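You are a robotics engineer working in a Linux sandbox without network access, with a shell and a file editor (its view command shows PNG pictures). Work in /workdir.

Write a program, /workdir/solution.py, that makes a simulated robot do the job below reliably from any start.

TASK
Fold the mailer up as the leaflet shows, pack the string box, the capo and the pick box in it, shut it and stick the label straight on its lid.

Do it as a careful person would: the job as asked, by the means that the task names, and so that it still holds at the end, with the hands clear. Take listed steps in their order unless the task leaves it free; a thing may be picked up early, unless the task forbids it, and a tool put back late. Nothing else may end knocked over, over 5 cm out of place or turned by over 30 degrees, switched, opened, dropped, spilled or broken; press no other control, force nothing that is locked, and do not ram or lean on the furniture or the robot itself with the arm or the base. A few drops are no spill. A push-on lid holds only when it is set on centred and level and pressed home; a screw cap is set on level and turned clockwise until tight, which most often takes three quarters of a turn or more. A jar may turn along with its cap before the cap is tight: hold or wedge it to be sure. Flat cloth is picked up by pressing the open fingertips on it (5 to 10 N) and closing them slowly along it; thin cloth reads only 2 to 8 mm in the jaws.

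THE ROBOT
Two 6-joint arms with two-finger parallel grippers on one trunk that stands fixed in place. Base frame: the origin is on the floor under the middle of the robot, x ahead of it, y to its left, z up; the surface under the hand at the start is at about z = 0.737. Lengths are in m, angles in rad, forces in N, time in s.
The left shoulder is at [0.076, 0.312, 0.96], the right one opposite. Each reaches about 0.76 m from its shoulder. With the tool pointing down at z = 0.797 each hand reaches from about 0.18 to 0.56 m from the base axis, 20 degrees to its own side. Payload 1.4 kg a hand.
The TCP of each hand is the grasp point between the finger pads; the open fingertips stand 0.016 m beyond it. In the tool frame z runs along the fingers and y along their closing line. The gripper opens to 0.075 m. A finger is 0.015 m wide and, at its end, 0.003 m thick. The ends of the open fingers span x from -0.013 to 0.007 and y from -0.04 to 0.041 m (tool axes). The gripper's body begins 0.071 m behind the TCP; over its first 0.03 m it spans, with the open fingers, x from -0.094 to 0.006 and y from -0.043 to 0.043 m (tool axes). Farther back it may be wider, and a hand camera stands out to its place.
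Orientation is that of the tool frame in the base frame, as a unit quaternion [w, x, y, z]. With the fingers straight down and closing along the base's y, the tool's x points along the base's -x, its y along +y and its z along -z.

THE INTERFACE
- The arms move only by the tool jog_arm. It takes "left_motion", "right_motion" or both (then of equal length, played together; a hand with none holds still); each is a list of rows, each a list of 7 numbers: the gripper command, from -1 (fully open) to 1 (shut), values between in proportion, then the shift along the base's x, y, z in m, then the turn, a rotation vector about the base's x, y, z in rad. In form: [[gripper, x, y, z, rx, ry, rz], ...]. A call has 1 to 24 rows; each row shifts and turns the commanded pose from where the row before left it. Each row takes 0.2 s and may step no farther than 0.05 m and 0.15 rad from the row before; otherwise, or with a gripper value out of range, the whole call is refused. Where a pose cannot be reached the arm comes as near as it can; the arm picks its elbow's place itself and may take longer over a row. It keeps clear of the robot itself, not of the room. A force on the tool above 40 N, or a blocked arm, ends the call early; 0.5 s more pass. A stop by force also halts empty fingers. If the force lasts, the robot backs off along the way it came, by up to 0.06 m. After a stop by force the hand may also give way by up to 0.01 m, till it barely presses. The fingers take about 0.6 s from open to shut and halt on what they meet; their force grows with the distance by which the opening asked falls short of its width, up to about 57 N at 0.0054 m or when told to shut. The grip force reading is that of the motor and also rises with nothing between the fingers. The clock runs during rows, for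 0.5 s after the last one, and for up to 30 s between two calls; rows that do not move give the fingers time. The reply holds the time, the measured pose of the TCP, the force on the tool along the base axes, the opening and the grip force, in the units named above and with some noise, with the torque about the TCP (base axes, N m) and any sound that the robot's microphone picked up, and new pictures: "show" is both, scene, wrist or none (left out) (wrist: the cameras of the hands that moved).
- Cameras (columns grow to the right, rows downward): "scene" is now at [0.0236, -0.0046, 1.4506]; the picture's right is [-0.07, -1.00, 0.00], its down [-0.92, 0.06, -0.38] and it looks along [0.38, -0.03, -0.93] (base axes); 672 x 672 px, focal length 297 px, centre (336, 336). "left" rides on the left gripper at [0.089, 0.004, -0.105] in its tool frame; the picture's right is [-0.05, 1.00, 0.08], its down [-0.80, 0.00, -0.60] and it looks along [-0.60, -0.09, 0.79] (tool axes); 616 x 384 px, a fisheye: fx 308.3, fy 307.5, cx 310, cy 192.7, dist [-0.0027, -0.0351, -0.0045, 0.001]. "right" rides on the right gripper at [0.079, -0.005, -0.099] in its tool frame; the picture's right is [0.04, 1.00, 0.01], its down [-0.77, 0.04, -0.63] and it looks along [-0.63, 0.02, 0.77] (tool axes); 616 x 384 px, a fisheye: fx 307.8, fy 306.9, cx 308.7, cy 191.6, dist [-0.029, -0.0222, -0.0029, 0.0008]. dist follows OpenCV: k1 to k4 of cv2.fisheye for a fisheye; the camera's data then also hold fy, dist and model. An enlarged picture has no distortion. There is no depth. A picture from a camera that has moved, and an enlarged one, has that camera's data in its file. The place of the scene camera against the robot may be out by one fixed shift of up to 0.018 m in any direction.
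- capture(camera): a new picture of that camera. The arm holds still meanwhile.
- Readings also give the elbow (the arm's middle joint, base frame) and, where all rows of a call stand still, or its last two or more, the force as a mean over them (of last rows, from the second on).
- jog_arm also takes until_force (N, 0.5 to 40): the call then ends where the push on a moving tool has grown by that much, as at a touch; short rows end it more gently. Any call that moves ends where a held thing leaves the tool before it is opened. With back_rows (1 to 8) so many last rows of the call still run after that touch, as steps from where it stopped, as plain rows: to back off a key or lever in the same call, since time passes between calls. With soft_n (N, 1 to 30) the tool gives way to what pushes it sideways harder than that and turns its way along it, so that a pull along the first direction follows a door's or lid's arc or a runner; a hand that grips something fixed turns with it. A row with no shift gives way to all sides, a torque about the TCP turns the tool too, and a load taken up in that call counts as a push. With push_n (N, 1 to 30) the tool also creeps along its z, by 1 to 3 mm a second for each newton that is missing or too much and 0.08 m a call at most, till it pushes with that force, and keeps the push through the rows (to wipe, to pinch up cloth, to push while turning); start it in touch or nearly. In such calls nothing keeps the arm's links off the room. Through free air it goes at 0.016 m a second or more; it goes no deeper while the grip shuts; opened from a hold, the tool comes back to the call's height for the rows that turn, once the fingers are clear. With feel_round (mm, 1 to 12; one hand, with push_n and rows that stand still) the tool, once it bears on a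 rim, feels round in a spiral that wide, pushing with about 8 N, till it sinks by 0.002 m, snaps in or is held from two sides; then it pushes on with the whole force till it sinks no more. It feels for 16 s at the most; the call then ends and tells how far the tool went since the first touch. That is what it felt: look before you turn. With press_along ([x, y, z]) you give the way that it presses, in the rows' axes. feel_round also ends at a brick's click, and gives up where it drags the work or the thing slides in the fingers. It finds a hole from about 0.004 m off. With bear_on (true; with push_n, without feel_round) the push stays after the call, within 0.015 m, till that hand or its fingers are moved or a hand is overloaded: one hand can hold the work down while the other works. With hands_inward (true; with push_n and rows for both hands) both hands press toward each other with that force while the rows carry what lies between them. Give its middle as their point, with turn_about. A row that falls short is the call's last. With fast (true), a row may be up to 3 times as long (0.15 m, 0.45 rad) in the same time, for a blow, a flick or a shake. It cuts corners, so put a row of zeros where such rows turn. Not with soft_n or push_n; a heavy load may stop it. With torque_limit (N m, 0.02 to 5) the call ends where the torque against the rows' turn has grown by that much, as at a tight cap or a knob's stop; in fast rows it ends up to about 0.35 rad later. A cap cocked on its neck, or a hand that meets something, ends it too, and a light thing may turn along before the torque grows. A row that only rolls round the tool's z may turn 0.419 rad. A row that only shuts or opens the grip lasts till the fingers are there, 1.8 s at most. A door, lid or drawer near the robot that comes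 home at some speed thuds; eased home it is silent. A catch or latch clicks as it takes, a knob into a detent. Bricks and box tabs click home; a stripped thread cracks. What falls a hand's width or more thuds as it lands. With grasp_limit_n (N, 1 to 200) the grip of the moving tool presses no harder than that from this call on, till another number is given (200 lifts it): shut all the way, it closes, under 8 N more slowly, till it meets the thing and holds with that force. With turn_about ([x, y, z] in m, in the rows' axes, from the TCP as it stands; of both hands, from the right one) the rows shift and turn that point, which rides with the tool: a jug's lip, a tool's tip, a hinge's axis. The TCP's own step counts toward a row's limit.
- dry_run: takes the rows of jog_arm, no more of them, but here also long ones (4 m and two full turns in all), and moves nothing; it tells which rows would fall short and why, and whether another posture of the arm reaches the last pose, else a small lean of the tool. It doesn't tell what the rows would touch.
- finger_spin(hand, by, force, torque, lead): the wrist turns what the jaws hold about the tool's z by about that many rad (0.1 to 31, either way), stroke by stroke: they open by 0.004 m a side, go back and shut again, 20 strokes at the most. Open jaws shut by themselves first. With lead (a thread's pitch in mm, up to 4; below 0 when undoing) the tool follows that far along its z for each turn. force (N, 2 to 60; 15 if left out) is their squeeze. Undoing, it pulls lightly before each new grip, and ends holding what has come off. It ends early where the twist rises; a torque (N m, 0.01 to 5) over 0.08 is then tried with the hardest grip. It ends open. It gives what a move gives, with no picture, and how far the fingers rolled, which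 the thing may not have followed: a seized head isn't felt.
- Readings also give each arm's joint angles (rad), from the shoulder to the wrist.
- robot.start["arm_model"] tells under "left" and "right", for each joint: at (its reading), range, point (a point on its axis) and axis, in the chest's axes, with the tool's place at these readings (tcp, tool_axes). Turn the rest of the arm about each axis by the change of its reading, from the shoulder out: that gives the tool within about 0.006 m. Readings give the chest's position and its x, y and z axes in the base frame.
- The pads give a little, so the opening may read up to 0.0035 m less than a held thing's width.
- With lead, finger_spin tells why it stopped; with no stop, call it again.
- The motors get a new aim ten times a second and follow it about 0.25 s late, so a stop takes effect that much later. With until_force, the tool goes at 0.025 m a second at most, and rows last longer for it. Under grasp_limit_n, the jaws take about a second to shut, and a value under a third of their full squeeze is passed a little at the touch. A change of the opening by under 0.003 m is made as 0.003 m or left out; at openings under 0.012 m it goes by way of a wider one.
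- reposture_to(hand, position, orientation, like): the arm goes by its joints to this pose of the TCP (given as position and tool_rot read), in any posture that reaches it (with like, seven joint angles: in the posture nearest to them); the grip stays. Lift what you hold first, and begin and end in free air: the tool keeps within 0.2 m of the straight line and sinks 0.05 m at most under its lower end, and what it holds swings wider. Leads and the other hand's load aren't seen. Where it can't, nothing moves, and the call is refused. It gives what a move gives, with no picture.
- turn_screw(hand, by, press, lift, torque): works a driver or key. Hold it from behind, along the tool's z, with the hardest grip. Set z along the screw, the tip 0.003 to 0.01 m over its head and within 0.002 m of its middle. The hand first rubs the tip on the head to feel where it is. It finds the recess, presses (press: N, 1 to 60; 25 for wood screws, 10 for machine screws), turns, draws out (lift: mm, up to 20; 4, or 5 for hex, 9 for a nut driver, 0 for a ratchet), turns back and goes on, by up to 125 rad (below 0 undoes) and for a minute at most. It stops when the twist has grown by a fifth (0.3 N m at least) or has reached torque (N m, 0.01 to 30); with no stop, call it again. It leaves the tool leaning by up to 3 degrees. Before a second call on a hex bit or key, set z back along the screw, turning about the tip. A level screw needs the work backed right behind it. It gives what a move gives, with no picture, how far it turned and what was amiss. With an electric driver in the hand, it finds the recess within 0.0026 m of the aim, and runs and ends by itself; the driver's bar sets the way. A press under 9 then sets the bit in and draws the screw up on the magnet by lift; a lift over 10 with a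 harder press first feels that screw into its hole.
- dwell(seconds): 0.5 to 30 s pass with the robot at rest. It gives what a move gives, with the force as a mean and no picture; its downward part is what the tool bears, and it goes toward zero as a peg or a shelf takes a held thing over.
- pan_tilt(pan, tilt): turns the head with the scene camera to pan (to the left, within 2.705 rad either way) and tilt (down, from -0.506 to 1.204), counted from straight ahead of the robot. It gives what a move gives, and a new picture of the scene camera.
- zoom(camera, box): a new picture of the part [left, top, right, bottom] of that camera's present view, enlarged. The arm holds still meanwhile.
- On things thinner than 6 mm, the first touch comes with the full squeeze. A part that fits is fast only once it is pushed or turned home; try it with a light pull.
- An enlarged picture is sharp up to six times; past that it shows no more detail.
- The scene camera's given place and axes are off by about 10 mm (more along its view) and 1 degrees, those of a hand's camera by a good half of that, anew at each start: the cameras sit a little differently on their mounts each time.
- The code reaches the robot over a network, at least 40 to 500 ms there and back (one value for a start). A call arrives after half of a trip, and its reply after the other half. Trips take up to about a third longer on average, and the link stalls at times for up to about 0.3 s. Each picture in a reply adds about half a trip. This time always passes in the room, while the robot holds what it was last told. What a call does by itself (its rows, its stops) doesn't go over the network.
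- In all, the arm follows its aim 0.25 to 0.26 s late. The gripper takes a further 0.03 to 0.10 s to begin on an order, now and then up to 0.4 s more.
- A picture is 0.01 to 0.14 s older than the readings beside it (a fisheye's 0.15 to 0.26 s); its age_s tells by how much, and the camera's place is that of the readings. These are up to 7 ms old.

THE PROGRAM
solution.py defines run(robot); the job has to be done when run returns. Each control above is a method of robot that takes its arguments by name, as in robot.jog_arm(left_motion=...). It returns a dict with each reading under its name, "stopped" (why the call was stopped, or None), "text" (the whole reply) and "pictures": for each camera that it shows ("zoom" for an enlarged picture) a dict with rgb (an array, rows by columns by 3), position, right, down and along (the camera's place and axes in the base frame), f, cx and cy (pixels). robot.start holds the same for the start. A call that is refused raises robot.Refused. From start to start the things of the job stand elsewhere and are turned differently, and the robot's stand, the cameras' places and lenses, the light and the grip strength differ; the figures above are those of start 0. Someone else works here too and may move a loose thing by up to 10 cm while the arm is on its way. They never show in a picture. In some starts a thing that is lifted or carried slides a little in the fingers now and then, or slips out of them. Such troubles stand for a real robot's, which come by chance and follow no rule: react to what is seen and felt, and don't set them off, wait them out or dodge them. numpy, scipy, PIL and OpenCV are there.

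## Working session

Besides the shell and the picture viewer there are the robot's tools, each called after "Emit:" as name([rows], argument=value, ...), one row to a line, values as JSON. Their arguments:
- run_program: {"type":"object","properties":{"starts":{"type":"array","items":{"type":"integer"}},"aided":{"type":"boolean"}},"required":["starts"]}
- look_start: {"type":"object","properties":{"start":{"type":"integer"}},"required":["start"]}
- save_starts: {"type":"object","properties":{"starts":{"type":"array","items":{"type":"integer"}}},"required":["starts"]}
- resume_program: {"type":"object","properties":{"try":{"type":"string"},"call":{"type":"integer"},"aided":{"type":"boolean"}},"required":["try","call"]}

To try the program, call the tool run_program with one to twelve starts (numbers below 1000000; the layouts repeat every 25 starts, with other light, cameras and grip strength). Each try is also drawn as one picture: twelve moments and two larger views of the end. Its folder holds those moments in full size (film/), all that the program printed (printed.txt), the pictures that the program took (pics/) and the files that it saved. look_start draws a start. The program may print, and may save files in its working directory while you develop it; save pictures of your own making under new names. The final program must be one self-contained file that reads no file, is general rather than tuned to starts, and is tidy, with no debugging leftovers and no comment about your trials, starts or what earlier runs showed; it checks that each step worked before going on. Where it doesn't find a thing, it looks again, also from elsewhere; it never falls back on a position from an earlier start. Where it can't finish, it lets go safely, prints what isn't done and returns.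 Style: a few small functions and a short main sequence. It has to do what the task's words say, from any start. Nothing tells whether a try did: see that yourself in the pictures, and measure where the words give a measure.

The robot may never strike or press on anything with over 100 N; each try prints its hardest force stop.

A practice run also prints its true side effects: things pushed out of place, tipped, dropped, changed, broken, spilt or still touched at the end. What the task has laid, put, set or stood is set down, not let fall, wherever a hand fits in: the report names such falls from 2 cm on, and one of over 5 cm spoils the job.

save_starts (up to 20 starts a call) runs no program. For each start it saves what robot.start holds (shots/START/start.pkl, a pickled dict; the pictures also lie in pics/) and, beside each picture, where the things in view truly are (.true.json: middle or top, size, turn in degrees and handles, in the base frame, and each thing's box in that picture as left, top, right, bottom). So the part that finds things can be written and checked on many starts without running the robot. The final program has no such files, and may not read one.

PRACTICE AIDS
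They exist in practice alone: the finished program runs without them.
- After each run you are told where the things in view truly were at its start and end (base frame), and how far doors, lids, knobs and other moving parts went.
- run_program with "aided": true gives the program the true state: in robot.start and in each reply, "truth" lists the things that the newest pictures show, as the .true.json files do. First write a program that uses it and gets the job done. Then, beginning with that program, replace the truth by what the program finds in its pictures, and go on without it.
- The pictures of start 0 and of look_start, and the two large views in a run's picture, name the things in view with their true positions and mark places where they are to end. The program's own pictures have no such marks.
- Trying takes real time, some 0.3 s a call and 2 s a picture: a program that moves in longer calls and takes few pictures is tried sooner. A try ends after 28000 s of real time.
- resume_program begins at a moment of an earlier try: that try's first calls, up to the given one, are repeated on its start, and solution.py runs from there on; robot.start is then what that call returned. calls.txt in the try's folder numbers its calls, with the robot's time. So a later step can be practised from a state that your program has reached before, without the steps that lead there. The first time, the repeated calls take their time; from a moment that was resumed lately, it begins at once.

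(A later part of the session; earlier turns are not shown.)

```bash
cd /workdir && ls . src dev && wc -l src/* dev/dbg.py && cat src/a_geo.py src/b_model.py src/c_arm.py
```

```text
.:
dev
m.py
mk.py
mo
mont.py
pics
runs
shots
solution.py
src
start0

dev:
base.py
cal1.py
cal2.py
cal3.py
cal4.py
dbg.py
e1.py
e2.py
e3.py
fr.py
lib.py
mock.py
probe.py
reach.py
rect.py
tips.py
top.py
vis.py
x1.py
x10.py
x11.py
x12.py
x13.py
x14.py
x15.py
x16.py
x17.py
x18.py
x19.py
x2.py
x20.py
x21.py
x3.py
x4.py
x5.py
x6.py
x7.py
x8.py
x9.py

src:
a_geo.py
b_model.py
c_arm.py
d_world.py
e_rig.py
f_fold.py
g_walls.py
h_sides.py
   57 src/a_geo.py
   81 src/b_model.py
  141 src/c_arm.py
  267 src/d_world.py
  236 src/e_rig.py
  117 src/f_fold.py
   64 src/g_walls.py
   96 src/h_sides.py
  162 dev/dbg.py
 1221 total
import re
from itertools import product
from typing import NamedTuple

import cv2
import numpy as np
from scipy.ndimage import map_coordinates
from scipy.spatial import cKDTree
from scipy.spatial.transform import Rotation

A = np.array
rad = np.radians
HANDS = ("left", "right")
UP, LEVEL = A([0.0, 0.0, 1.0]), A([1.0, 1.0, 0.0])


class Trouble(Exception):
    """A step cannot be done or did not work."""


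# ---------------------------------------------------------------- geometry

def unit(v):
    v = A(v, float)
    return v / np.linalg.norm(v, axis=-1, keepdims=True)


def short(value, wanted, scale):
    """A cost for falling short of what is wanted."""
    return (np.maximum(wanted - value, 0) / scale) ** 2


def rot(v):
    """Matrix of a rotation vector, or matrices of many."""
    v = A(v, float)
    return cv2.Rodrigues(v)[0] if v.ndim == 1 else Rotation.from_rotvec(v.reshape(-1, 3)).as_matrix().reshape(*v.shape, 3)


def rotvec(R):
    return cv2.Rodrigues(R)[0].ravel()


def frame(z, x=None, y=None):
    """Tool axes with the fingers along z and x (or else y) as near as may be to the way given."""
    z = unit(z)
    x = np.cross(y, z) if x is None else A(x, float)
    x = unit(x - z * (x @ z))
    return np.stack([x, np.cross(z, x), z], 1)


DOWN = frame([0, 0, -1], x=[-1, 0, 0])


def leaning(toward, tilt, roll):
    """Tool axes for a hand whose body leans by tilt toward a level direction, its camera rolled away from the robot."""
    return rot(np.cross(UP, unit(toward)) * rad(tilt)) @ rot(UP * rad(roll)) @ DOWN

# ---------------------------------------------------------------- the mailer's cut pattern
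# Mailer frame: origin under the middle of its floor, u to the right, v toward the lid, in mm.

CARD = 2.8


def mirrored(half):
    return half + [(-u, v) for u, v in half[::-1]]


def cut_pattern():
    """For each panel: its parent, a point of the crease between them, the crease's axis, its outline."""
    panels = {
        "floor": (None, (0, 0), (1, 0), mirrored([(98.4, -61.4), (98.4, 61.4)])),
        "front": ("floor", (0, -61.4), (-1, 0),
                  mirrored([(0, -106.5), (7, -109.4), (10.5, -116.4), (95, -116.4), (95, -61.4)])),
        "back": ("floor", (0, 61.4), (1, 0), mirrored([(95, 61.4), (95, 116.5)])),
        "lid": ("back", (0, 116.5), (1, 0), mirrored([(87, 116.5), (87, 236)])),
        "tuck": ("lid", (0, 236), (1, 0), mirrored([(82.4, 236), (82.4, 262), (80, 273), (72, 281.3), (61, 284)])),
    }
    ear = [(95, 64), (149.5, 64), (152.2, 67), (152.2, 98.5), (128, 111.7), (95, 114.4)]
    wing = [(87, 118), (99, 122.5), (111.5, 133.5), (123.5, 151), (132.8, 170), (132.8, 212.8), (87, 228.6)]
    inner = [(213, 20), (216.2, 22), (216.2, 42.5), (213, 44.5), (213, 55.6), (160, 58.5)]
    for k, s in (("R", 1), ("L", -1)):
        for name, parent, u0, outline in (
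                ("fear", "front", 95, [(u, -v) for u, v in ear[::-1]]),
                ("bear", "back", 95, ear),
                ("outer", "floor", 98.4, [(98.4, -62), (153.4, -62), (153.4, 62), (98.4, 62)]),
                ("top", "outer" + k, 153.4, [(153.4, -58.7), (160, -58.5), (160, 58.5), (153.4, 58.7)]),
                ("inner", "top" + k, 160, [(u, -v) for u, v in inner[::-1]] + inner),
                ("wing", "lid", 87, wing)):
            panels[name + k] = (parent, (s * u0, 0), (0, -s), [(s * u, v) for u, v in outline][::s])
    return panels


PANELS = cut_pattern()
CREASES = list(PANELS)[1:]
SLOTS = [[(a * u, b * v) for u, v in ((89.6, 19), (89.6, 45), (94, 45), (94, 19))][::a * b]
         for a in (1, -1) for b in (1, -1)]


def flat(points):
    """Points of the pattern as they lie in the unfolded card's middle plane (m)."""
    return np.c_[A(points, float), np.full(len(points), CARD / 2)] / 1000


def fold(angles, R0=np.eye(3), t0=np.zeros(3)):
    """The rigid motion (R, t) of every panel for these crease angles."""
    out = {"floor": (R0, t0)}
    for name, angle in zip(CREASES, angles):
        parent, (u, v), (a, b), _ = PANELS[name]
        R, t = out[parent]
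        r, c = rot([a * angle, b * angle, 0]), A([u, v, CARD / 2]) / 1000
        out[name] = (R @ r, t + R @ (c - r @ c))
    return out


def edge_samples(step=4):
    """Points along the pattern's edges: panel number, place, direction, and whether it is a crease or a slit."""
    outlines = [A(p[3], np.float32) for p in PANELS.values()]
    rows = []
    for k, poly in enumerate(outlines + [A(s, np.float32) for s in SLOTS]):
        for a, b in zip(poly, np.roll(poly, -1, 0)):
            length = np.linalg.norm(b - a)
            if length < 7:
                continue
            d, n = (b - a) / length, max(1, int((length - 4) / step))
            for s in 2 + (length - 4) * (np.arange(n) + 0.5) / n:
                p, slot = a + d * s, k >= len(outlines)
                near = [not slot and any(cv2.pointPolygonTest(o, (float(p[0] + d[1] * w), float(p[1] - d[0] * w)), False) >= 0
                                         for o in outlines) for w in (0.3, 4)]
                rows.append((0 if slot else k, *p, *d, near[0], near[1] and not near[0]))
    rows = A(rows)
    return rows[:, 0].astype(int), flat(rows[:, 1:3]), np.c_[rows[:, 3:5], 0 * rows[:, 0]], rows[:, 5] > 0, rows[:, 6] > 0


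EDGE_PANEL, EDGE_POINT, EDGE_WAY, EDGE_CREASE, EDGE_SLIT = edge_samples()
PANEL_POINTS = {name: np.r_[EDGE_POINT[EDGE_PANEL == k][::2],
                            flat(panel[3] + [(u, v) for u in range(-210, 211, 10) for v in range(-110, 290, 10)
                                             if cv2.pointPolygonTest(A(panel[3], np.float32), (u, v), False) > 0])]
                for k, (name, panel) in enumerate(PANELS.items())}
# ---------------------------------------------------------------- arms and cameras

JOINTS = [0, 1, 3, 4, 5, 6]
TIP = A([-0.002, 0.0, 0.016])          # between the fingertips, from the TCP in tool axes
STIFFNESS = A([70, 70, 70, 11, 11, 11])    # of the joints, N m per rad
SAG = rad([0, 0.05, 0.08, 0.55, 0.5, 0])   # how far the joints give, per N m
# Balls that cover a hand: x, y, z from the fingertips and radius (mm). The first two are the fingertips.
FINGER_BALLS = [(x, s * y, z, r) for x, y, z, r in (
    (0, 1, -4, 4), (1, 3, -17, 5), (-13, 3, -18, 5), (-1, 6, -34, 8), (-17, 6, -34, 7), (-31, 6, -36, 7),
    (-5, 10, -57, 12), (-28, 10, -57, 12), (-51, 10, -59, 12)) for s in (1, -1)]
HAND_BALLS = A(FINGER_BALLS + [(x, y, -94, 22) for x in (-11, -42, -73) for y in (-27, 27)] + [
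    (-42, 0, -135, 34), (-42, 0, -180, 34), (91, 0, -130, 26), (40, 0, -138, 10)]) / 1000
BALL_SPREAD = np.sign(HAND_BALLS[:, 1]) * np.r_[np.full(len(FINGER_BALLS), 0.5), np.full(10, 0.22)]
RADII = np.r_[HAND_BALLS[:, 3], np.full(11, 0.038), 0.045, 0.045]


class Arm:
    """Kinematics of one arm, for one pose or many. Its poses are those of the point between the fingertips."""

    UPRIGHT = A([0, 0, 0, 0, np.pi / 2, 0])

    def __init__(self, start, hand):
        m, chest = start["arm_model"][hand], A(start["chest position"])
        self.at, self.range = A(m["at"])[JOINTS], A(m["range"])[JOINTS]
        self.points, self.axes = A(m["point"])[JOINTS] + chest, unit(A(m["axis"])[JOINTS])
        self.R = Rotation.from_matrix(A(m["tool_axes"]).T).as_matrix()
        self.p = A(m["tcp"]) + chest + self.R @ TIP
        self.p, self.R, self.points, self.axes = self.forward(self.UPRIGHT)
        self.at = self.UPRIGHT

    def forward(self, q):
        """Tip, tool axes, and a point and the axis of every joint."""
        turns = rot(self.axes * (q - self.at)[..., None])
        R, t, points, axes = np.eye(3) + 0 * turns[..., 0, :, :], np.zeros(3), [], []
        for j, (c, a) in enumerate(zip(self.points, self.axes)):
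            points.append(R @ c + t)
            axes.append(R @ a)
            R = R @ turns[..., j, :, :]
            t = points[-1] - R @ c
        return R @ self.p + t, R @ self.R, np.stack(points, -2), np.stack(axes, -2)

    def inverse(self, p, R):
        """Joint angles for a pose, whether or not the joints can turn that far."""
        base, shoulder, elbow, pitch = self.points[:4]
        centre = A([*self.points[5, :2], self.points[4, 2]])
        x, y, z = np.moveaxis(p - R @ (self.p - centre) - base, -1, 0)
        swing = np.arctan2(y, x)
        M = rot(-swing[..., None] * UP) @ R
        dip = np.arctan2(M[..., 0, 2], M[..., 2, 2]) % (2 * np.pi)
        upper, fore, wrist, foot = (complex(d[2], d[0]) for d in (elbow - shoulder, pitch - elbow, centre - pitch, shoulder - base))
        span = z + 1j * np.hypot(x, y) - foot - wrist * np.exp(1j * dip)
        bend = np.arccos(np.clip((np.abs(span) ** 2 - abs(upper) ** 2 - abs(fore) ** 2) / (2 * abs(upper * fore)), -1, 1))
        bend = np.where(bend > 0.15, bend - np.angle(fore / upper), 0)
        lift = np.angle(span / (upper + fore * np.exp(1j * bend)))
        turns = [swing, lift, bend, dip - lift - bend, -np.arcsin(np.clip(M[..., 1, 2], -1, 1)), np.arctan2(M[..., 1, 0], M[..., 1, 1])]
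        return self.UPRIGHT + np.stack(turns, -1) * np.sign(self.axes.sum(1))

    def slack(self, q):
        """How far the joints are from the ends of their ranges."""
        return np.minimum(q - self.range[:, 0], self.range[:, 1] - q).min(-1)

    def balls(self, q, gap):
        """Centres of the balls that cover the hand and the arm."""
        p, R, points, _ = self.forward(q)
        hand = HAND_BALLS[:, :3] + np.multiply.outer(gap, BALL_SPREAD)[..., None] * [0, 1, 0]
        links = [np.linspace(points[..., j, :], points[..., j + 1, :], n, axis=-2) for j, n in ((1, 5), (2, 7))]
        return np.concatenate([p[..., None, :] + hand @ np.swapaxes(R, -1, -2), *links, points[..., 4:5, :]], -2)

    def give(self, q, force):
        """How much farther the joints must be sent for the fingertips to press with this force."""
        p, _, points, axes = self.forward(q)
        return (np.cross(axes, p[..., None, :] - points) * force[..., None, :]).sum(-1) / STIFFNESS

    def sag(self, q):
        """How far the arm's own weight bends each joint."""
        p, R, points, axes = self.forward(q)
        centres = np.r_[(points[1:5] + points[2:6]) / 2, [p + R @ [-0.04, 0, -0.115]]]
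        weights = np.outer([1.47, 0.98, 0.46, 0.4, 0.75], -9.81 * UP)
        return SAG * [axes[j] @ np.cross(centres - points[j], weights)[max(j - 1, 0):].sum(0) for j in range(6)]


def distance_apart(way, others):
    """The least distance between one arm's balls along a way and the other arm's along each of several ways."""
    use = np.r_[0, 1, 12, 13, 16:len(RADII)]
    steps = np.arange(max(len(way), others.shape[1]))
    a = way[..., use, :].astype(np.float32)[np.minimum(steps, len(way) - 1)]
    b = others[..., use, :].astype(np.float32)[:, np.minimum(steps, others.shape[1] - 1)]
    square = (b ** 2).sum(-1)[..., None] + (a ** 2).sum(-1)[..., None, :] - b @ (2 * a.swapaxes(-1, -2))
    return (np.sqrt(np.abs(square)) - np.add.outer(RADII[use], RADII[use]).astype(np.float32)).min((1, 2, 3, 4))


class Camera:
    """A picture with its lens and its place."""

    def __init__(self, picture):
        self.rgb = picture["rgb"]
        self.p = A(picture["position"], float)
        self.R = Rotation.from_matrix(A([picture[k] for k in ("right", "down", "along")]).T).as_matrix()
        self.f = A([picture["f"], picture.get("fy", picture["f"])])
        self.centre = A([picture["cx"], picture["cy"]]) - 0.5
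        self.lens = [*picture["dist"][::-1], 1] if picture.get("dist") is not None else None

    def project(self, X):
        d = (X - self.p) @ self.R
        if self.lens is None:
            return self.centre + self.f * d[..., :2] / np.maximum(d[..., 2:], 1e-3)
        r = np.linalg.norm(d[..., :2], axis=-1, keepdims=True) + 1e-12
        angle = np.minimum(np.arctan2(r, d[..., 2:]), 1.4)
        return self.centre + self.f * d[..., :2] / r * angle * np.polyval(self.lens, angle ** 2)

    def ray(self, uv):
        xy = (A(uv, float) - self.centre) / self.f
        if self.lens is None:
            return unit(np.concatenate([xy, np.ones_like(xy[..., :1])], -1)) @ self.R.T
        angle = r = np.linalg.norm(xy, axis=-1, keepdims=True) + 1e-12
        for _ in range(8):
            angle = r / np.polyval(self.lens, angle ** 2)
        return np.concatenate([xy / r * np.sin(angle), np.cos(angle)], -1) @ self.R.T

    def on_level(self, uv, z):
        """Where the rays of these pixels meet the height z."""
        d = self.ray(uv)
        return self.p + d * (z - self.p[2]) / d[..., 2:]

    def sees(self, uv, border=4):
        inside = ((uv > border) & (uv < A(self.rgb.shape[1::-1]) - 1 - border)).all(-1)
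        return inside if self.lens is None else inside & (np.linalg.norm((uv - self.centre) / self.f, axis=-1) < 0.93)


def sample(image, uv):
    return map_coordinates(image, [uv[..., 1], uv[..., 0]], order=1, mode="nearest")


def brownness(rgb):
    smooth = cv2.GaussianBlur(rgb.astype(np.float32), (0, 0), 0.7) + 8
    return np.log(smooth[..., 0] / smooth[..., 2])


def lightness(rgb):
    return np.log(cv2.GaussianBlur(rgb.astype(np.float32).mean(2), (0, 0), 0.7) + 8)
```

```bash
cd /workdir && cat src/d_world.py
```

```text
# ---------------------------------------------------------------- what the pictures tell

def hand_blocks(gap):
    """Corners of the convex blocks that make up a hand, from the point between the fingertips (m)."""
    def block(*slices):
        return A([(x, y, z) for z, xs, ys in slices for x in xs for y in ys]) / 1000
    g = gap * 500
    return [block((0, (-6, 7), (s * g, s * (g + 2.5))), (-20, (-21, 7), (s * g, s * (g + 6))),
                  (-72, (-80, 7), (s * g, s * (g + 26))), (-87, (-90, 7), (s * g, s * (g + 26)))) for s in (1, -1)] + [
        block((-85, (-93, 9), (-max(45, g + 28), max(45, g + 28))), (-112, (-93, 9), (-45, 45))),
        block((-112, (-75, -9), (-33, 33)), (-215, (-75, -9), (-33, 33))),
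        block((-140, (-12, -10), (-7, 7)), (-152, (-12, -10), (-7, 7)), (-120, (85, 87), (-7, 7)), (-135, (95, 97), (-7, 7))),
        block((-108, (70, 112), (-22, 22)), (-152, (70, 112), (-22, 22)))]


HAND_CORNERS, CORNER_SPREAD = (np.concatenate(hand_blocks(gap))[np.r_[8:16, 24:64]] for gap in (0, 0.075))
CORNER_SPREAD = (CORNER_SPREAD - HAND_CORNERS) / 0.075


class World:
    """A running estimate, with its covariance, of the arms' and cameras' errors and of the mailer's state."""

    OFFSET = {"left": slice(0, 6), "right": slice(6, 12)}           # joint offsets
    PLAY = {"left": slice(12, 18), "right": slice(18, 24)}          # the joints' play in the newest picture
    MOUNT = {"left": slice(24, 30), "right": slice(30, 36), "scene": slice(36, 42)}
    BOX = slice(42, 48)                                             # x, y, z, two tilts, yaw
    FOLDS = slice(48, 48 + len(CREASES))

    def __init__(self, arms):
        self.arms = arms
        joints, mount = rad([1, 0.8, 0.8, 1.5, 1.5, 2.5]), [0.005] * 3 + [0.008] * 3
        spread = np.r_[joints, joints, np.zeros(12), mount, mount, [0.012] * 3, [0.015] * 3, np.zeros(6 + len(CREASES))]
        self.x, self.P = np.zeros(len(spread)), np.diag(spread ** 2 + 1e-12)

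    def reset(self, index, value, spread):
        self.x[index] = value
        self.P[index, :] = self.P[:, index] = 0
        k = np.arange(len(self.x))[index]
        self.P[k, k] = np.square(spread) + 1e-12

    def loosen(self, shift=0.004, turn=2.0):
        """Allow for the mailer having slid on the table."""
        k = self.BOX.start + A([0, 1, 5])
        self.P[k, k] += A([shift, shift, rad(turn)]) ** 2

    def expect(self, spread, **degrees):
        for name, angle in degrees.items():
            self.reset(self.FOLDS.start + CREASES.index(name), rad(angle), rad(spread))

    def angle(self, name):
        return np.degrees(self.x[self.FOLDS][CREASES.index(name)])

    def box(self, x=None):
        b = (self.x if x is None else x)[self.BOX]
        return rot([0, 0, b[5]]) @ rot([b[3], b[4], 0]), b[:3].copy()

    def panels(self, x=None):
        return fold((self.x if x is None else x)[self.FOLDS], *self.box(x))

    def card(self, without=(), **degrees):
        """Points all over the mailer, as it is and on the way to these crease angles."""
        now = self.x[self.FOLDS]
        later = [rad(degrees[name]) if name in degrees else angle for name, angle in zip(CREASES, now)]
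        return np.concatenate([PANEL_POINTS[name] @ R.T + t for angles in np.linspace(now, later, 6 if degrees else 1)
                               for name, (R, t) in fold(angles, *self.box()).items() if name not in without])

    def true_pose(self, hand, q, p, R, x=None, bend=None):
        """Where something that rides on a hand truly is, given where the readings put it."""
        x = self.x if x is None else x
        arm = self.arms[hand]
        p0, R0 = arm.forward(q)[:2]
        p1, R1 = arm.forward(q + x[self.OFFSET[hand]] + x[self.PLAY[hand]] + (arm.sag(q) if bend is None else bend))[:2]
        return p1 + R1 @ R0.T @ (p - p0), R1 @ R0.T @ R

    def aim(self, view, x=None):
        """Put a picture's camera where it truly was."""
        x = self.x if x is None else x
        p, R = view.told
        if view.name in HANDS:
            p, R = self.true_pose(view.name, view.q[view.name], p, R, x, view.bend)
        mount = x[self.MOUNT[view.name]]
        view.p, view.R = p + R @ mount[:3], R @ rot(mount[3:])
        return view

    def update(self, measure, active, weigh):
        """One step of an iterated Kalman filter; self.prior holds the belief before the measurement."""
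        x0, P0 = self.prior
        miss = measure(self.x)
        J = np.zeros((len(miss), len(x0)))
        for k in active:
            J[:, k] = (measure(self.x + 1e-5 * (np.arange(len(x0)) == k)) - miss) / 1e-5
        step = np.zeros(len(x0))
        for _ in range(5):
            Jw = J.T * weigh(miss + J @ step)
            P = np.linalg.solve(np.eye(len(x0)) + P0 @ Jw @ J, P0)
            step = x0 - self.x - P @ Jw @ (miss + J @ (x0 - self.x))
        self.x, self.P = self.x + step, (P + P.T) / 2
        return miss + J @ step

    def free(self, *slices):
        """The numbers in these parts of the state that are not known exactly."""
        k = np.concatenate([np.arange(len(self.x))[s] for s in slices])
        return k[np.diag(self.prior[1])[k] > 1e-10]

    def edges(self, x=None):
        """Points, directions and outward normals of the edge samples, and their panels' normals."""
        moves = list(self.panels(x).values())
        R, t = A([m[0] for m in moves])[EDGE_PANEL], A([m[1] for m in moves])[EDGE_PANEL]
        way = np.einsum("nij,nj->ni", R, EDGE_WAY)
        return np.einsum("nij,nj->ni", R, EDGE_POINT) + t, way, np.cross(way, R[:, :, 2]), R[:, :, 2]

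    def card_along(self, origin, X):
        """For the rays from origin through X: how far along (X is at 1) they first meet a panel, and which."""
        best, which = np.full(len(X), np.inf), np.full(len(X), -1)
        for k, (name, (R, t)) in enumerate(self.panels().items()):
            o, d = (origin - t) @ R, (X - origin) @ R
            s = (CARD / 2000 - o[2]) / np.where(np.abs(d[:, 2]) < 1e-9, 1e-9, d[:, 2])
            hit, poly = (o[:2] + s[:, None] * d[:, :2]) * 1000, A(PANELS[name][3], float)
            a, b = poly[None], np.roll(poly, -1, 0)[None]
            u, v = hit[:, :1], hit[:, 1:]
            crossed = ((a[..., 1] > v) != (b[..., 1] > v)) & (
                u < a[..., 0] + (v - a[..., 1]) * (b[..., 0] - a[..., 0]) / (b[..., 1] - a[..., 1] + 1e-9))
            nearer = (crossed.sum(1) % 2 == 1) & (s > 0) & (s < best)
            best[nearer], which[nearer] = s[nearer], k
        return best, which

    def hand_mask(self, view):
        """The pixels of a picture that the hands and wrists may cover."""
        mask = np.zeros(view.rgb.shape[:2], np.uint8)
        for hand in HANDS:
            p, R, points, _ = self.arms[hand].forward(view.q[hand] + self.x[self.OFFSET[hand]])
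            blocks = [p + b @ R.T for b in hand_blocks(view.gap[hand])[:3 if hand == view.name else None]]
            if hand != view.name:
                cube = A([(x, y, z) for x in (-1, 1) for y in (-1, 1) for z in (-1, 1)]) * 0.036
                blocks += [np.r_[points[j] + cube, points[j + 1] + cube] for j in (2, 3, 4)]
            for b in blocks:
                if (((b - view.p) @ view.R[:, 2]) > 0.005).all():
                    uv = np.clip(view.project(b), -5000, 5000)
                    cv2.fillConvexPoly(mask, cv2.convexHull(uv.astype(np.int32)), 1)
        return cv2.dilate(mask, np.ones((7, 7), np.uint8))

    def outline_in(self, view):
        """The mailer's edges in a picture: pixel, outward normal, height on the cut face, visibility, backdrop."""
        X, way, out, normal = self.edges()
        uv = self.aim(view).project(X)
        along = unit(view.project(X + way * 1e-3) - uv + 1e-9)
        n = np.c_[along[:, 1], -along[:, 0]]
        n *= np.sign(((view.project(X + out * 1e-3) - uv) * n).sum(1) + 1e-9)[:, None]
        sight = unit(view.p - X)
        facing = (normal * sight).sum(1)
        lift = np.where((out * sight).sum(1) > 0, 0, np.sign(facing) * CARD / 2000)
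        reach = np.linalg.norm(view.p - X, axis=1)
        hidden = (1 - self.card_along(view.p, X - out * 1e-3)[0]) * reach > 0.004
        behind = self.card_along(view.p, view.p + view.ray(uv + n * 0.003 * view.f[0] / reach[:, None]))[1]
        visible = view.sees(uv) & ~hidden & (np.abs(facing) > 0.12) & (sample(self.hand_mask(view), uv) == 0)
        return view.project(X + normal * lift[:, None]), n, lift, visible, behind

    def see(self, view, reaches=(10, 6, 4, 2.5, 2), least=0.55):
        """Fit the mailer's outline to a picture; gives the share of its visible edge that was found."""
        own = [self.MOUNT[view.name]]
        if view.name in HANDS:
            self.reset(self.PLAY[view.name], 0, rad([0.15, 0.08, 0.08, 0.2, 0.15, 0.3]))
            own += [self.OFFSET[view.name], self.PLAY[view.name]]
        self.prior = self.x.copy(), self.P.copy()
        active, brown = self.free(*own, self.BOX, self.FOLDS), brownness(view.rgb)
        if view.shift is not None:
            self.x[own[0]][3:] += view.shift
        for reach in reaches:
            uv, n, lift, visible, behind = self.outline_in(view)
            visible &= ~EDGE_CREASE & (behind < 0)
            s = np.arange(-reach, reach + 0.1, 0.25)
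            inner, outer = (sample(brown, uv[:, None] + n[:, None] * (s + side)[:, None]) for side in (-1, 1))
            best = (inner - outer).argmax(1)
            found = visible & ((inner - outer).max(1) > 0.1) & (best > 0) & (best < len(s) - 1)
            target = uv + n * (s[best] - 0.2)[:, None]

            def measure(x):
                X, _, _, normal = self.edges(x)
                return ((self.aim(view, x).project(X + normal * lift[:, None]) - target) * n).sum(1)[found]
            miss = self.update(measure, active, lambda r: 0.5 / (1 + (r / (reach / 3)) ** 2) ** 2)
        found[found] = np.abs(miss) < 1.3
        view.marks = uv, visible, found
        share = found.sum() / max(visible.sum(), 40)
        if share < least:
            self.x, self.P = self.prior
        self.aim(view)
        return share

    def search_turn(self, view):
        """The turn of a camera that best lays the mailer's outline on the picture."""
        uv, n, _, visible, behind = self.outline_in(view)
        use = visible & ~EDGE_CREASE & (behind < 0)
        brown, d = cv2.GaussianBlur(brownness(view.rgb), (0, 0), 2), view.ray(uv[use])
        shifts = np.stack(np.meshgrid(*[np.arange(-42, 43, 3)] * 2), -1).reshape(-1, 1, 2)
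        options = []
        for roll in rad(np.arange(-6, 7, 2)):
            at = view.project(view.p + d @ rot(view.R[:, 2] * roll)) + shifts
            score = np.clip(sample(brown, at - n[use] * 4) - sample(brown, at + n[use] * 4), -0.1, 0.35).mean(1)
            du, dv = shifts[score.argmax(), 0] / view.f
            options.append((score.max(), dv, -du, -roll))
        return A(max(options)[1:])

    def search_box(self, view, far, turn):
        """Move the mailer on the table to where its outline best fits a picture."""
        _, _, _, visible, behind = self.outline_in(view)
        use = visible & ~EDGE_CREASE & (behind < 0)
        X, _, out, _ = (a[use] for a in self.edges())
        brown, middle = cv2.GaussianBlur(brownness(view.rgb), (0, 0), 2), self.box()[1]
        shifts = A([(x, y, 0) for x, y in product(np.arange(-far, far + 1e-6, 0.004), repeat=2)])
        options = []
        for yaw in rad(np.arange(-turn, turn + 1, 2)):
            inner, outer = (sample(brown, view.project((X + out * side - middle) @ rot(UP * yaw).T + middle + shifts[:, None]))
                            for side in (-0.005, 0.005))
            score = np.clip(inner - outer, -0.1, 0.35).sum(1)
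            options.append((score.max(), *shifts[score.argmax()], 0, 0, yaw))
        self.x[self.BOX] += max(options)[1:]
        self.loosen(0.01, 3)

    def see_fingertips(self, views):
        """Tie a hand's camera to its open fingertips, from those pictures that show them against the card."""
        view = views[-1]
        p, R = view.tool
        tips = A([p + R @ [0.0065, s * (view.gap[view.name] / 2 + 0.002), 0] for s in (-1, 1)])

        def predict(x):
            mount = x[self.MOUNT[view.name]]
            view.p, view.R = view.told[0] + view.told[1] @ mount[:3], view.told[1] @ rot(mount[3:])
            return view.project(tips)
        found = []
        for uv in predict(self.x):
            window = uv + A([(du, dv) for du in (-22, 0, 22) for dv in (-22, 0, 22)])
            clear = [v for v in views if (self.card_along(self.aim(v).p, v.p + v.ray(window))[1] >= 0).all()]
            found.append(np.median([find_fingertip(v.rgb, uv) for v in clear], axis=0) if clear else [np.nan] * 2)
        found = A(found)
        use = ~np.isnan(found)
        self.prior = self.x.copy(), self.P.copy()
        self.update(lambda x: (predict(x) - found)[use], self.free(self.MOUNT[view.name]), lambda r: 2 / (1 + (r / 8) ** 2))
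        return use.all()


def find_fingertip(rgb, uv):
    """The top of the dark finger near uv, seen against card."""
    u, v = np.round(uv).astype(int) - 22
    crop = rgb[v:v + 52, u:u + 44].astype(np.float32)
    red = cv2.resize(cv2.GaussianBlur(crop[..., 0] * 1.5 - crop[..., 2], (0, 0), 0.6), None, fx=4, fy=4, interpolation=cv2.INTER_CUBIC)
    dark = red < (np.percentile(red[-40:], 10) + np.median(red[:40])) / 2
    _, labels, stats, _ = cv2.connectedComponentsWithStats(dark.astype(np.uint8))
    rows, cols = np.nonzero(labels == 1 + stats[1:, cv2.CC_STAT_AREA].argmax())
    return A([u + (cols[rows < rows.min() + 5].mean() + 0.5) / 4 - 0.5, v + rows.min() / 4 - 0.5])


class View(Camera):
    """A picture together with the robot's readings at that moment."""

    def __init__(self, picture, name, readings, arms):
        super().__init__(picture)
        self.name, self.told, self.shift = name, (self.p, self.R), None
        self.q = {h: A(readings[h + "_joint angles"])[JOINTS] for h in HANDS}
        self.gap = {h: readings[h + "_finger_gap"] for h in HANDS}
        if name in HANDS:
            self.tool, self.bend = read_pose(readings, name), arms[name].sag(self.q[name])


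def read_pose(readings, hand):
    R = Rotation.from_quat(np.roll(readings[hand + "_tool_rot"], -1)).as_matrix()
    return A(readings[hand + "_position"]) + R @ TIP, R
```

```bash
cd /workdir && cat src/e_rig.py
```

```text
# ---------------------------------------------------------------- moving

OPEN = 0.075


class Pose(NamedTuple):
    """A waypoint: the point between the fingertips, the tool's axes, the opening and the force to press with."""
    p: np.ndarray
    R: np.ndarray
    gap: float = 0.0
    force: np.ndarray = np.zeros(3)

    def toward(self, other, share):
        return Pose(self.p + (other.p - self.p) * share, rot(rotvec(other.R @ self.R.T) * share) @ self.R,
                    other.gap, self.force + (other.force - self.force) * share)

    def moved(self, by=0.0, **changes):
        return self._replace(p=self.p + by, **changes)


class Rig:
    """The robot, moved by true fingertip poses."""

    sounds = ""

    def __init__(self, robot):
        self.robot, self.now = robot, dict(robot.start)
        self.arms = {h: Arm(self.now, h) for h in HANDS}
        self.world = World(self.arms)
        self.sent = {h: read_pose(self.now, h) for h in HANDS}      # the command, as the readings would give it
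        self.goal = {h: Pose(*self.sent[h], OPEN) for h in HANDS}   # where the fingertips are meant to be
        self.obstacles = {"robot": (A([0, 0, 0.868]), np.eye(3), A([0.185, 0.5, 0.035]))}    # middle, axes, half size
        self.trim = {h: np.zeros(3) for h in HANDS}                 # what is added to make up for friction

    def call(self, control, **arguments):
        self.now.update(getattr(self.robot, control)(**arguments))
        self.sounds += "".join(re.findall(r"heard:.*", self.now["text"]))
        return self.now

    def heard(self, sound):
        """How often this was heard since the last asking."""
        count, self.sounds = self.sounds.count(sound), ""
        return count

    def gap(self, hand):
        return self.now[hand + "_finger_gap"]

    def joints(self, hand):
        return A(self.now[hand + "_joint angles"])[JOINTS]

    def pose(self, hand):
        self.world.reset(self.world.PLAY[hand], 0, 0)
        return self.world.true_pose(hand, self.joints(hand), *read_pose(self.now, hand))

    def lag(self, hand):
        """How far the fingertips stay behind the command: what they press with."""
        return self.sent[hand][0] - read_pose(self.now, hand)[0]

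    def command_for(self, hand, pose):
        """The command that brings the fingertips to a true pose and makes them press as wanted."""
        arm, offset = self.arms[hand], self.world.x[self.world.OFFSET[hand]]
        q = arm.inverse(pose.p, pose.R)
        q += arm.give(q, pose.force) - offset - arm.sag(q)
        if arm.slack(q) < -0.03:
            raise Trouble(f"the {hand} hand cannot reach {np.round(pose.p, 3).tolist()}")
        return arm.forward(np.clip(q, arm.range[:, 0] + 0.01, arm.range[:, 1] - 0.01))[:2]

    def interpolate(self, ways, step, turn, last):
        """Cut the hands' ways into steps that they take together."""
        steps = {h: [] for h in ways}
        for k in range(max(map(len, ways.values()))):
            to = {h: way[min(k, len(way) - 1)] for h, way in ways.items()}
            n = max(max((np.linalg.norm(to[h].p - last[h].p) + 0.002 * np.linalg.norm(to[h].force - last[h].force)) / step,
                        np.linalg.norm(rotvec(to[h].R @ last[h].R.T)) / turn, k == 0 or to[h].gap != last[h].gap) for h in ways)
            for h in ways:
                steps[h] += [last[h].toward(to[h], s) for s in np.linspace(0, 1, int(np.ceil(n - 1e-3)) + 1)[1:]]
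            last = to
        return steps

    def rows(self, hand, poses):
        """The rows that take a hand's command through these poses."""
        rows = []
        for pose, (p1, R1) in [(pose, self.command_for(hand, pose.moved(self.trim[hand]))) for pose in poses]:
            p0, R0 = self.sent[hand]
            shift, spin = p1 - R1 @ TIP - (p0 - R0 @ TIP), rotvec(R1 @ R0.T)
            shift, spin = shift / max(1, np.linalg.norm(shift) / 0.0499), spin / max(1, np.linalg.norm(spin) / 0.1499)
            self.sent[hand], self.goal[hand] = (p0 - R0 @ TIP + shift + rot(spin) @ R0 @ TIP, rot(spin) @ R0), pose
            rows.append([float(n) for n in (1 - 2 * pose.gap / OPEN, *shift, *spin)])
        return rows

    def move(self, ways, step=0.035, turn=0.13, wait=0, **options):
        """Take the hands along their waypoints. A stop takes both hands' commands back to where they are."""
        steps = {h: way + way[-1:] * wait for h, way in self.interpolate(ways, step, turn, self.goal).items()}
        while any(steps.values()):
            self.call("jog_arm", **{h + "_motion": self.rows(h, way[:24]) for h, way in steps.items()}, **options)
            done, stopped = 24, self.now["stopped"]
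            if stopped or "out of reach" in self.now["text"]:
                meant = dict(self.goal)
                for h in HANDS:
                    if stopped or h + " hand out of reach" in self.now["text"]:
                        self.sent[h], self.goal[h] = read_pose(self.now, h), Pose(*self.pose(h), meant[h].gap)
                        self.trim[h] = np.zeros(3)
                slip = re.search(r"row (\d+).*left the tool", stopped or "")
                if not slip:
                    raise Trouble("an arm was stopped on its way")
                done = int(slip[1])
                self.move({h: [steps[h][done - 1] if h in steps else meant[h]] for h in HANDS}, step=0.015)
            steps = {h: way[done:] for h, way in steps.items()}

    def shift(self, hand, by, **options):
        self.move({hand: [self.goal[hand].moved(by, force=np.zeros(3))]}, **options)

    def push(self, hand, way, **options):
        """Move a hand that pushes the card, while the hand that holds the card down pushes back."""
        hold = self.goal[OTHER[hand]]
        self.move({hand: way, OTHER[hand]: [hold.moved(force=hold.force * UP - 0.8 * pose.force * LEVEL) for pose in way]}, **options)

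    def settle(self, *hands, within=0.0008):
        """Make up for the joints' friction, in free air."""
        for _ in range(4):
            miss = {h: self.goal[h].p - self.pose(h)[0] for h in hands}
            miss = {h: m for h, m in miss.items() if np.linalg.norm(m) > within}
            if not miss:
                return
            for h in miss:
                self.trim[h] = np.clip(self.trim[h] + miss[h], -0.008, 0.008)
            self.move({h: [self.goal[h]] for h in miss})

    def track(self, hand, way, stride=0.014, most=0.03):
        """Push card along waypoints while the other hand holds against it. Gives what is left of the way."""
        other, path = OTHER[hand], self.interpolate({hand: way}, stride / 8, 0.035, self.goal)[hand]
        places, anchor = A([pose.p for pose in path]), self.pose(other)[0]
        reached, stalls, drift = 0, 0, np.zeros(3)
        while reached < len(path) - 2 and stalls < 4:
            aim = min(reached + 8, len(path) - 1)
            self.push(hand, [path[aim].moved(drift)], step=stride / 1.5)
            drift = (self.pose(other)[0] - anchor) * LEVEL
            trim = self.trim[hand] + 0.8 * (self.goal[hand].p - self.pose(hand)[0])
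            self.trim[hand] = trim / max(1, np.linalg.norm(trim) / most)
            misses = np.linalg.norm(places[reached:aim + 1] + drift - self.pose(hand)[0], axis=1)
            gain = (misses - 1e-4 * np.arange(len(misses))).argmin()
            reached, stalls = reached + gain, 0 if gain else stalls + 1
            self.watch(hand, drift)
        self.world.x[self.world.BOX][:3] += drift
        return np.linalg.norm(places[-1] + drift - self.pose(hand)[0])

    def watch(self, hand, drift):
        pass

    def rate(self, hand, options, card, tips):
        """Cost, least room and ball centres of a hand's options (dislike, waypoints), leaving the other arm out."""
        arm, first = self.arms[hand], 0 if tips else 2
        p, R, gap, force = (A([[pose[k] for pose in way] for _, way in options]) for k in range(4))
        q = arm.inverse(p, R)
        sent = q + arm.give(q, force) - self.world.x[self.world.OFFSET[hand]]
        slack, centres = np.minimum(arm.slack(q), arm.slack(sent)).min(1), arm.balls(q, gap)
        c, r = centres[:, :, first:], RADII[first:]
        lowest = (R[:, :, 2] @ HAND_CORNERS.T + gap[..., None] * (R[:, :, 2] @ CORNER_SPREAD.T)).min(2) + p[..., 2]
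        room = 2 * (lowest - self.at(0, 0, 4)[2])
        for middle, axes, half in self.obstacles.values():
            beyond = np.abs((centres - middle) @ axes) - half
            room = np.minimum(room, (np.linalg.norm(np.maximum(beyond, 0), axis=3) + np.minimum(beyond.max(3), 0) - RADII).min(2))
        near = (cKDTree(card).query(c, distance_upper_bound=0.06)[0] - r).min(2)
        cost = A([o[0] for o in options]) + short(room, 0.02, 0.006).max(1) + short(near, 0.008, 0.005).sum(1) + short(slack, 0.2, 0.07)
        return np.where(slack > 0.01, cost, np.inf), room.min(1), np.stack([centres, arm.balls(sent, gap)], 2)

    def best(self, options, cards=None, tips=False):
        """Of each hand's options (dislike, waypoints) those that together are least disliked and least crowded."""
        one, two = sorted(HANDS, key=lambda h: len(options.get(h, ())))
        cards = {**dict.fromkeys(HANDS, self.world.card()), **(cards or {})}
        (cost1, room1, balls1), (cost2, room2, balls2) = (
            self.rate(h, options[h], cards[h], tips) if h in options else
            (np.zeros(1), np.ones(1), self.rate(h, [(0, [self.goal[h]])], cards[h], tips)[2]) for h in (one, two))
        least, room = np.inf, -1
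        for i in np.argsort(cost1)[:30]:
            for rivals in np.array_split(np.argsort(cost2), 1 + len(cost2) // 100):
                rivals = rivals[cost1[i] + cost2[rivals] < least]
                if not len(rivals):
                    break
                apart = distance_apart(balls1[i], balls2[rivals])
                cost = cost1[i] + cost2[rivals] + short(apart, 0.04, 0.006)
                if cost.min() < least:
                    j = rivals[cost.argmin()]
                    least, choice, room = cost.min(), {one: i, two: j}, min(room1[i], room2[j], apart[cost.argmin()])
        if room < -0.003:
            raise Trouble("the arms have no room for this move")
        self.verdict = least, room, choice
        return {h: options[h][choice[h]][1] for h in options}

    def travel(self, targets):
        """Take the hands to these poses through free air."""
        def ways(hand):
            arm, a, b = self.arms[hand], self.goal[hand], targets[hand]
            q0, q1 = arm.inverse(a.p, a.R), arm.inverse(b.p, b.R)
            for lift, aside, fold_in in product((0, 0.07, 0.15, 0.25, 0.4, 0.6), (0, 0.15, 0.35), (0, 0.5, 1)):
                detour = A([-aside, -lift * (1 + fold_in), lift * fold_in * 1.2, 0, 0, 0])
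                q = q0 + np.outer([0, 0, 0.15, 0.3, 0.5, 0.7, 0.85, 1, 1], q1 - q0) + np.outer([0.5, *[1] * 7, 0.5], detour)
                q = np.clip(q, arm.range[:, 0] + 0.13, arm.range[:, 1] - 0.13)
                yield 4 * np.abs(detour).sum(), [Pose(p, R, b.gap) for p, R in zip(*arm.forward(q)[:2])] + [b]
        self.move(self.best({h: list(ways(h)) for h in targets}, tips=True), step=0.045, turn=0.145)

    def view(self, name):
        return View(self.call("capture", camera=name)["pictures"][name], name, self.now, self.arms)

    def close_view(self, centre, half):
        """An enlarged picture of the scene around a point."""
        head = self.head
        head.p, head.R = head.told
        uv, size = head.project(centre), head.f[0] * half / ((centre - head.p) @ head.R[:, 2])
        corner = np.clip(uv - size, 0, A(head.rgb.shape[1::-1]) - 1 - 2 * size).astype(int)
        box = [int(n) for n in (*corner, *(corner + int(2 * size)))]
        return View(self.call("zoom", camera="scene", box=box)["pictures"]["zoom"], "scene", self.now, self.arms)

    def turn_head(self, pan, tilt):
        self.head = View(self.call("pan_tilt", pan=pan, tilt=tilt)["pictures"]["scene"], "scene", self.now, self.arms)
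        return self.head

    # Places and ways in the mailer's frame (mm, degrees).

    def at(self, u, v, w=0):
        R, t = self.world.box()
        return t + R @ A([u, v, w]) / 1000

    def way(self, u, v, w=0):
        return self.world.box()[0] @ unit([u, v, w])

    def follow(self, way, box):
        """Waypoints that were laid out for the mailer's earlier place, taken along to where it is now."""
        R, t = self.world.box()
        turn = R @ box[0].T
        return [Pose(t + turn @ (pose.p - box[1]), turn @ pose.R, pose.gap, turn @ pose.force) for pose in way]

    def local(self, p):
        R, t = self.world.box()
        return (p - t) @ R * 1000
```

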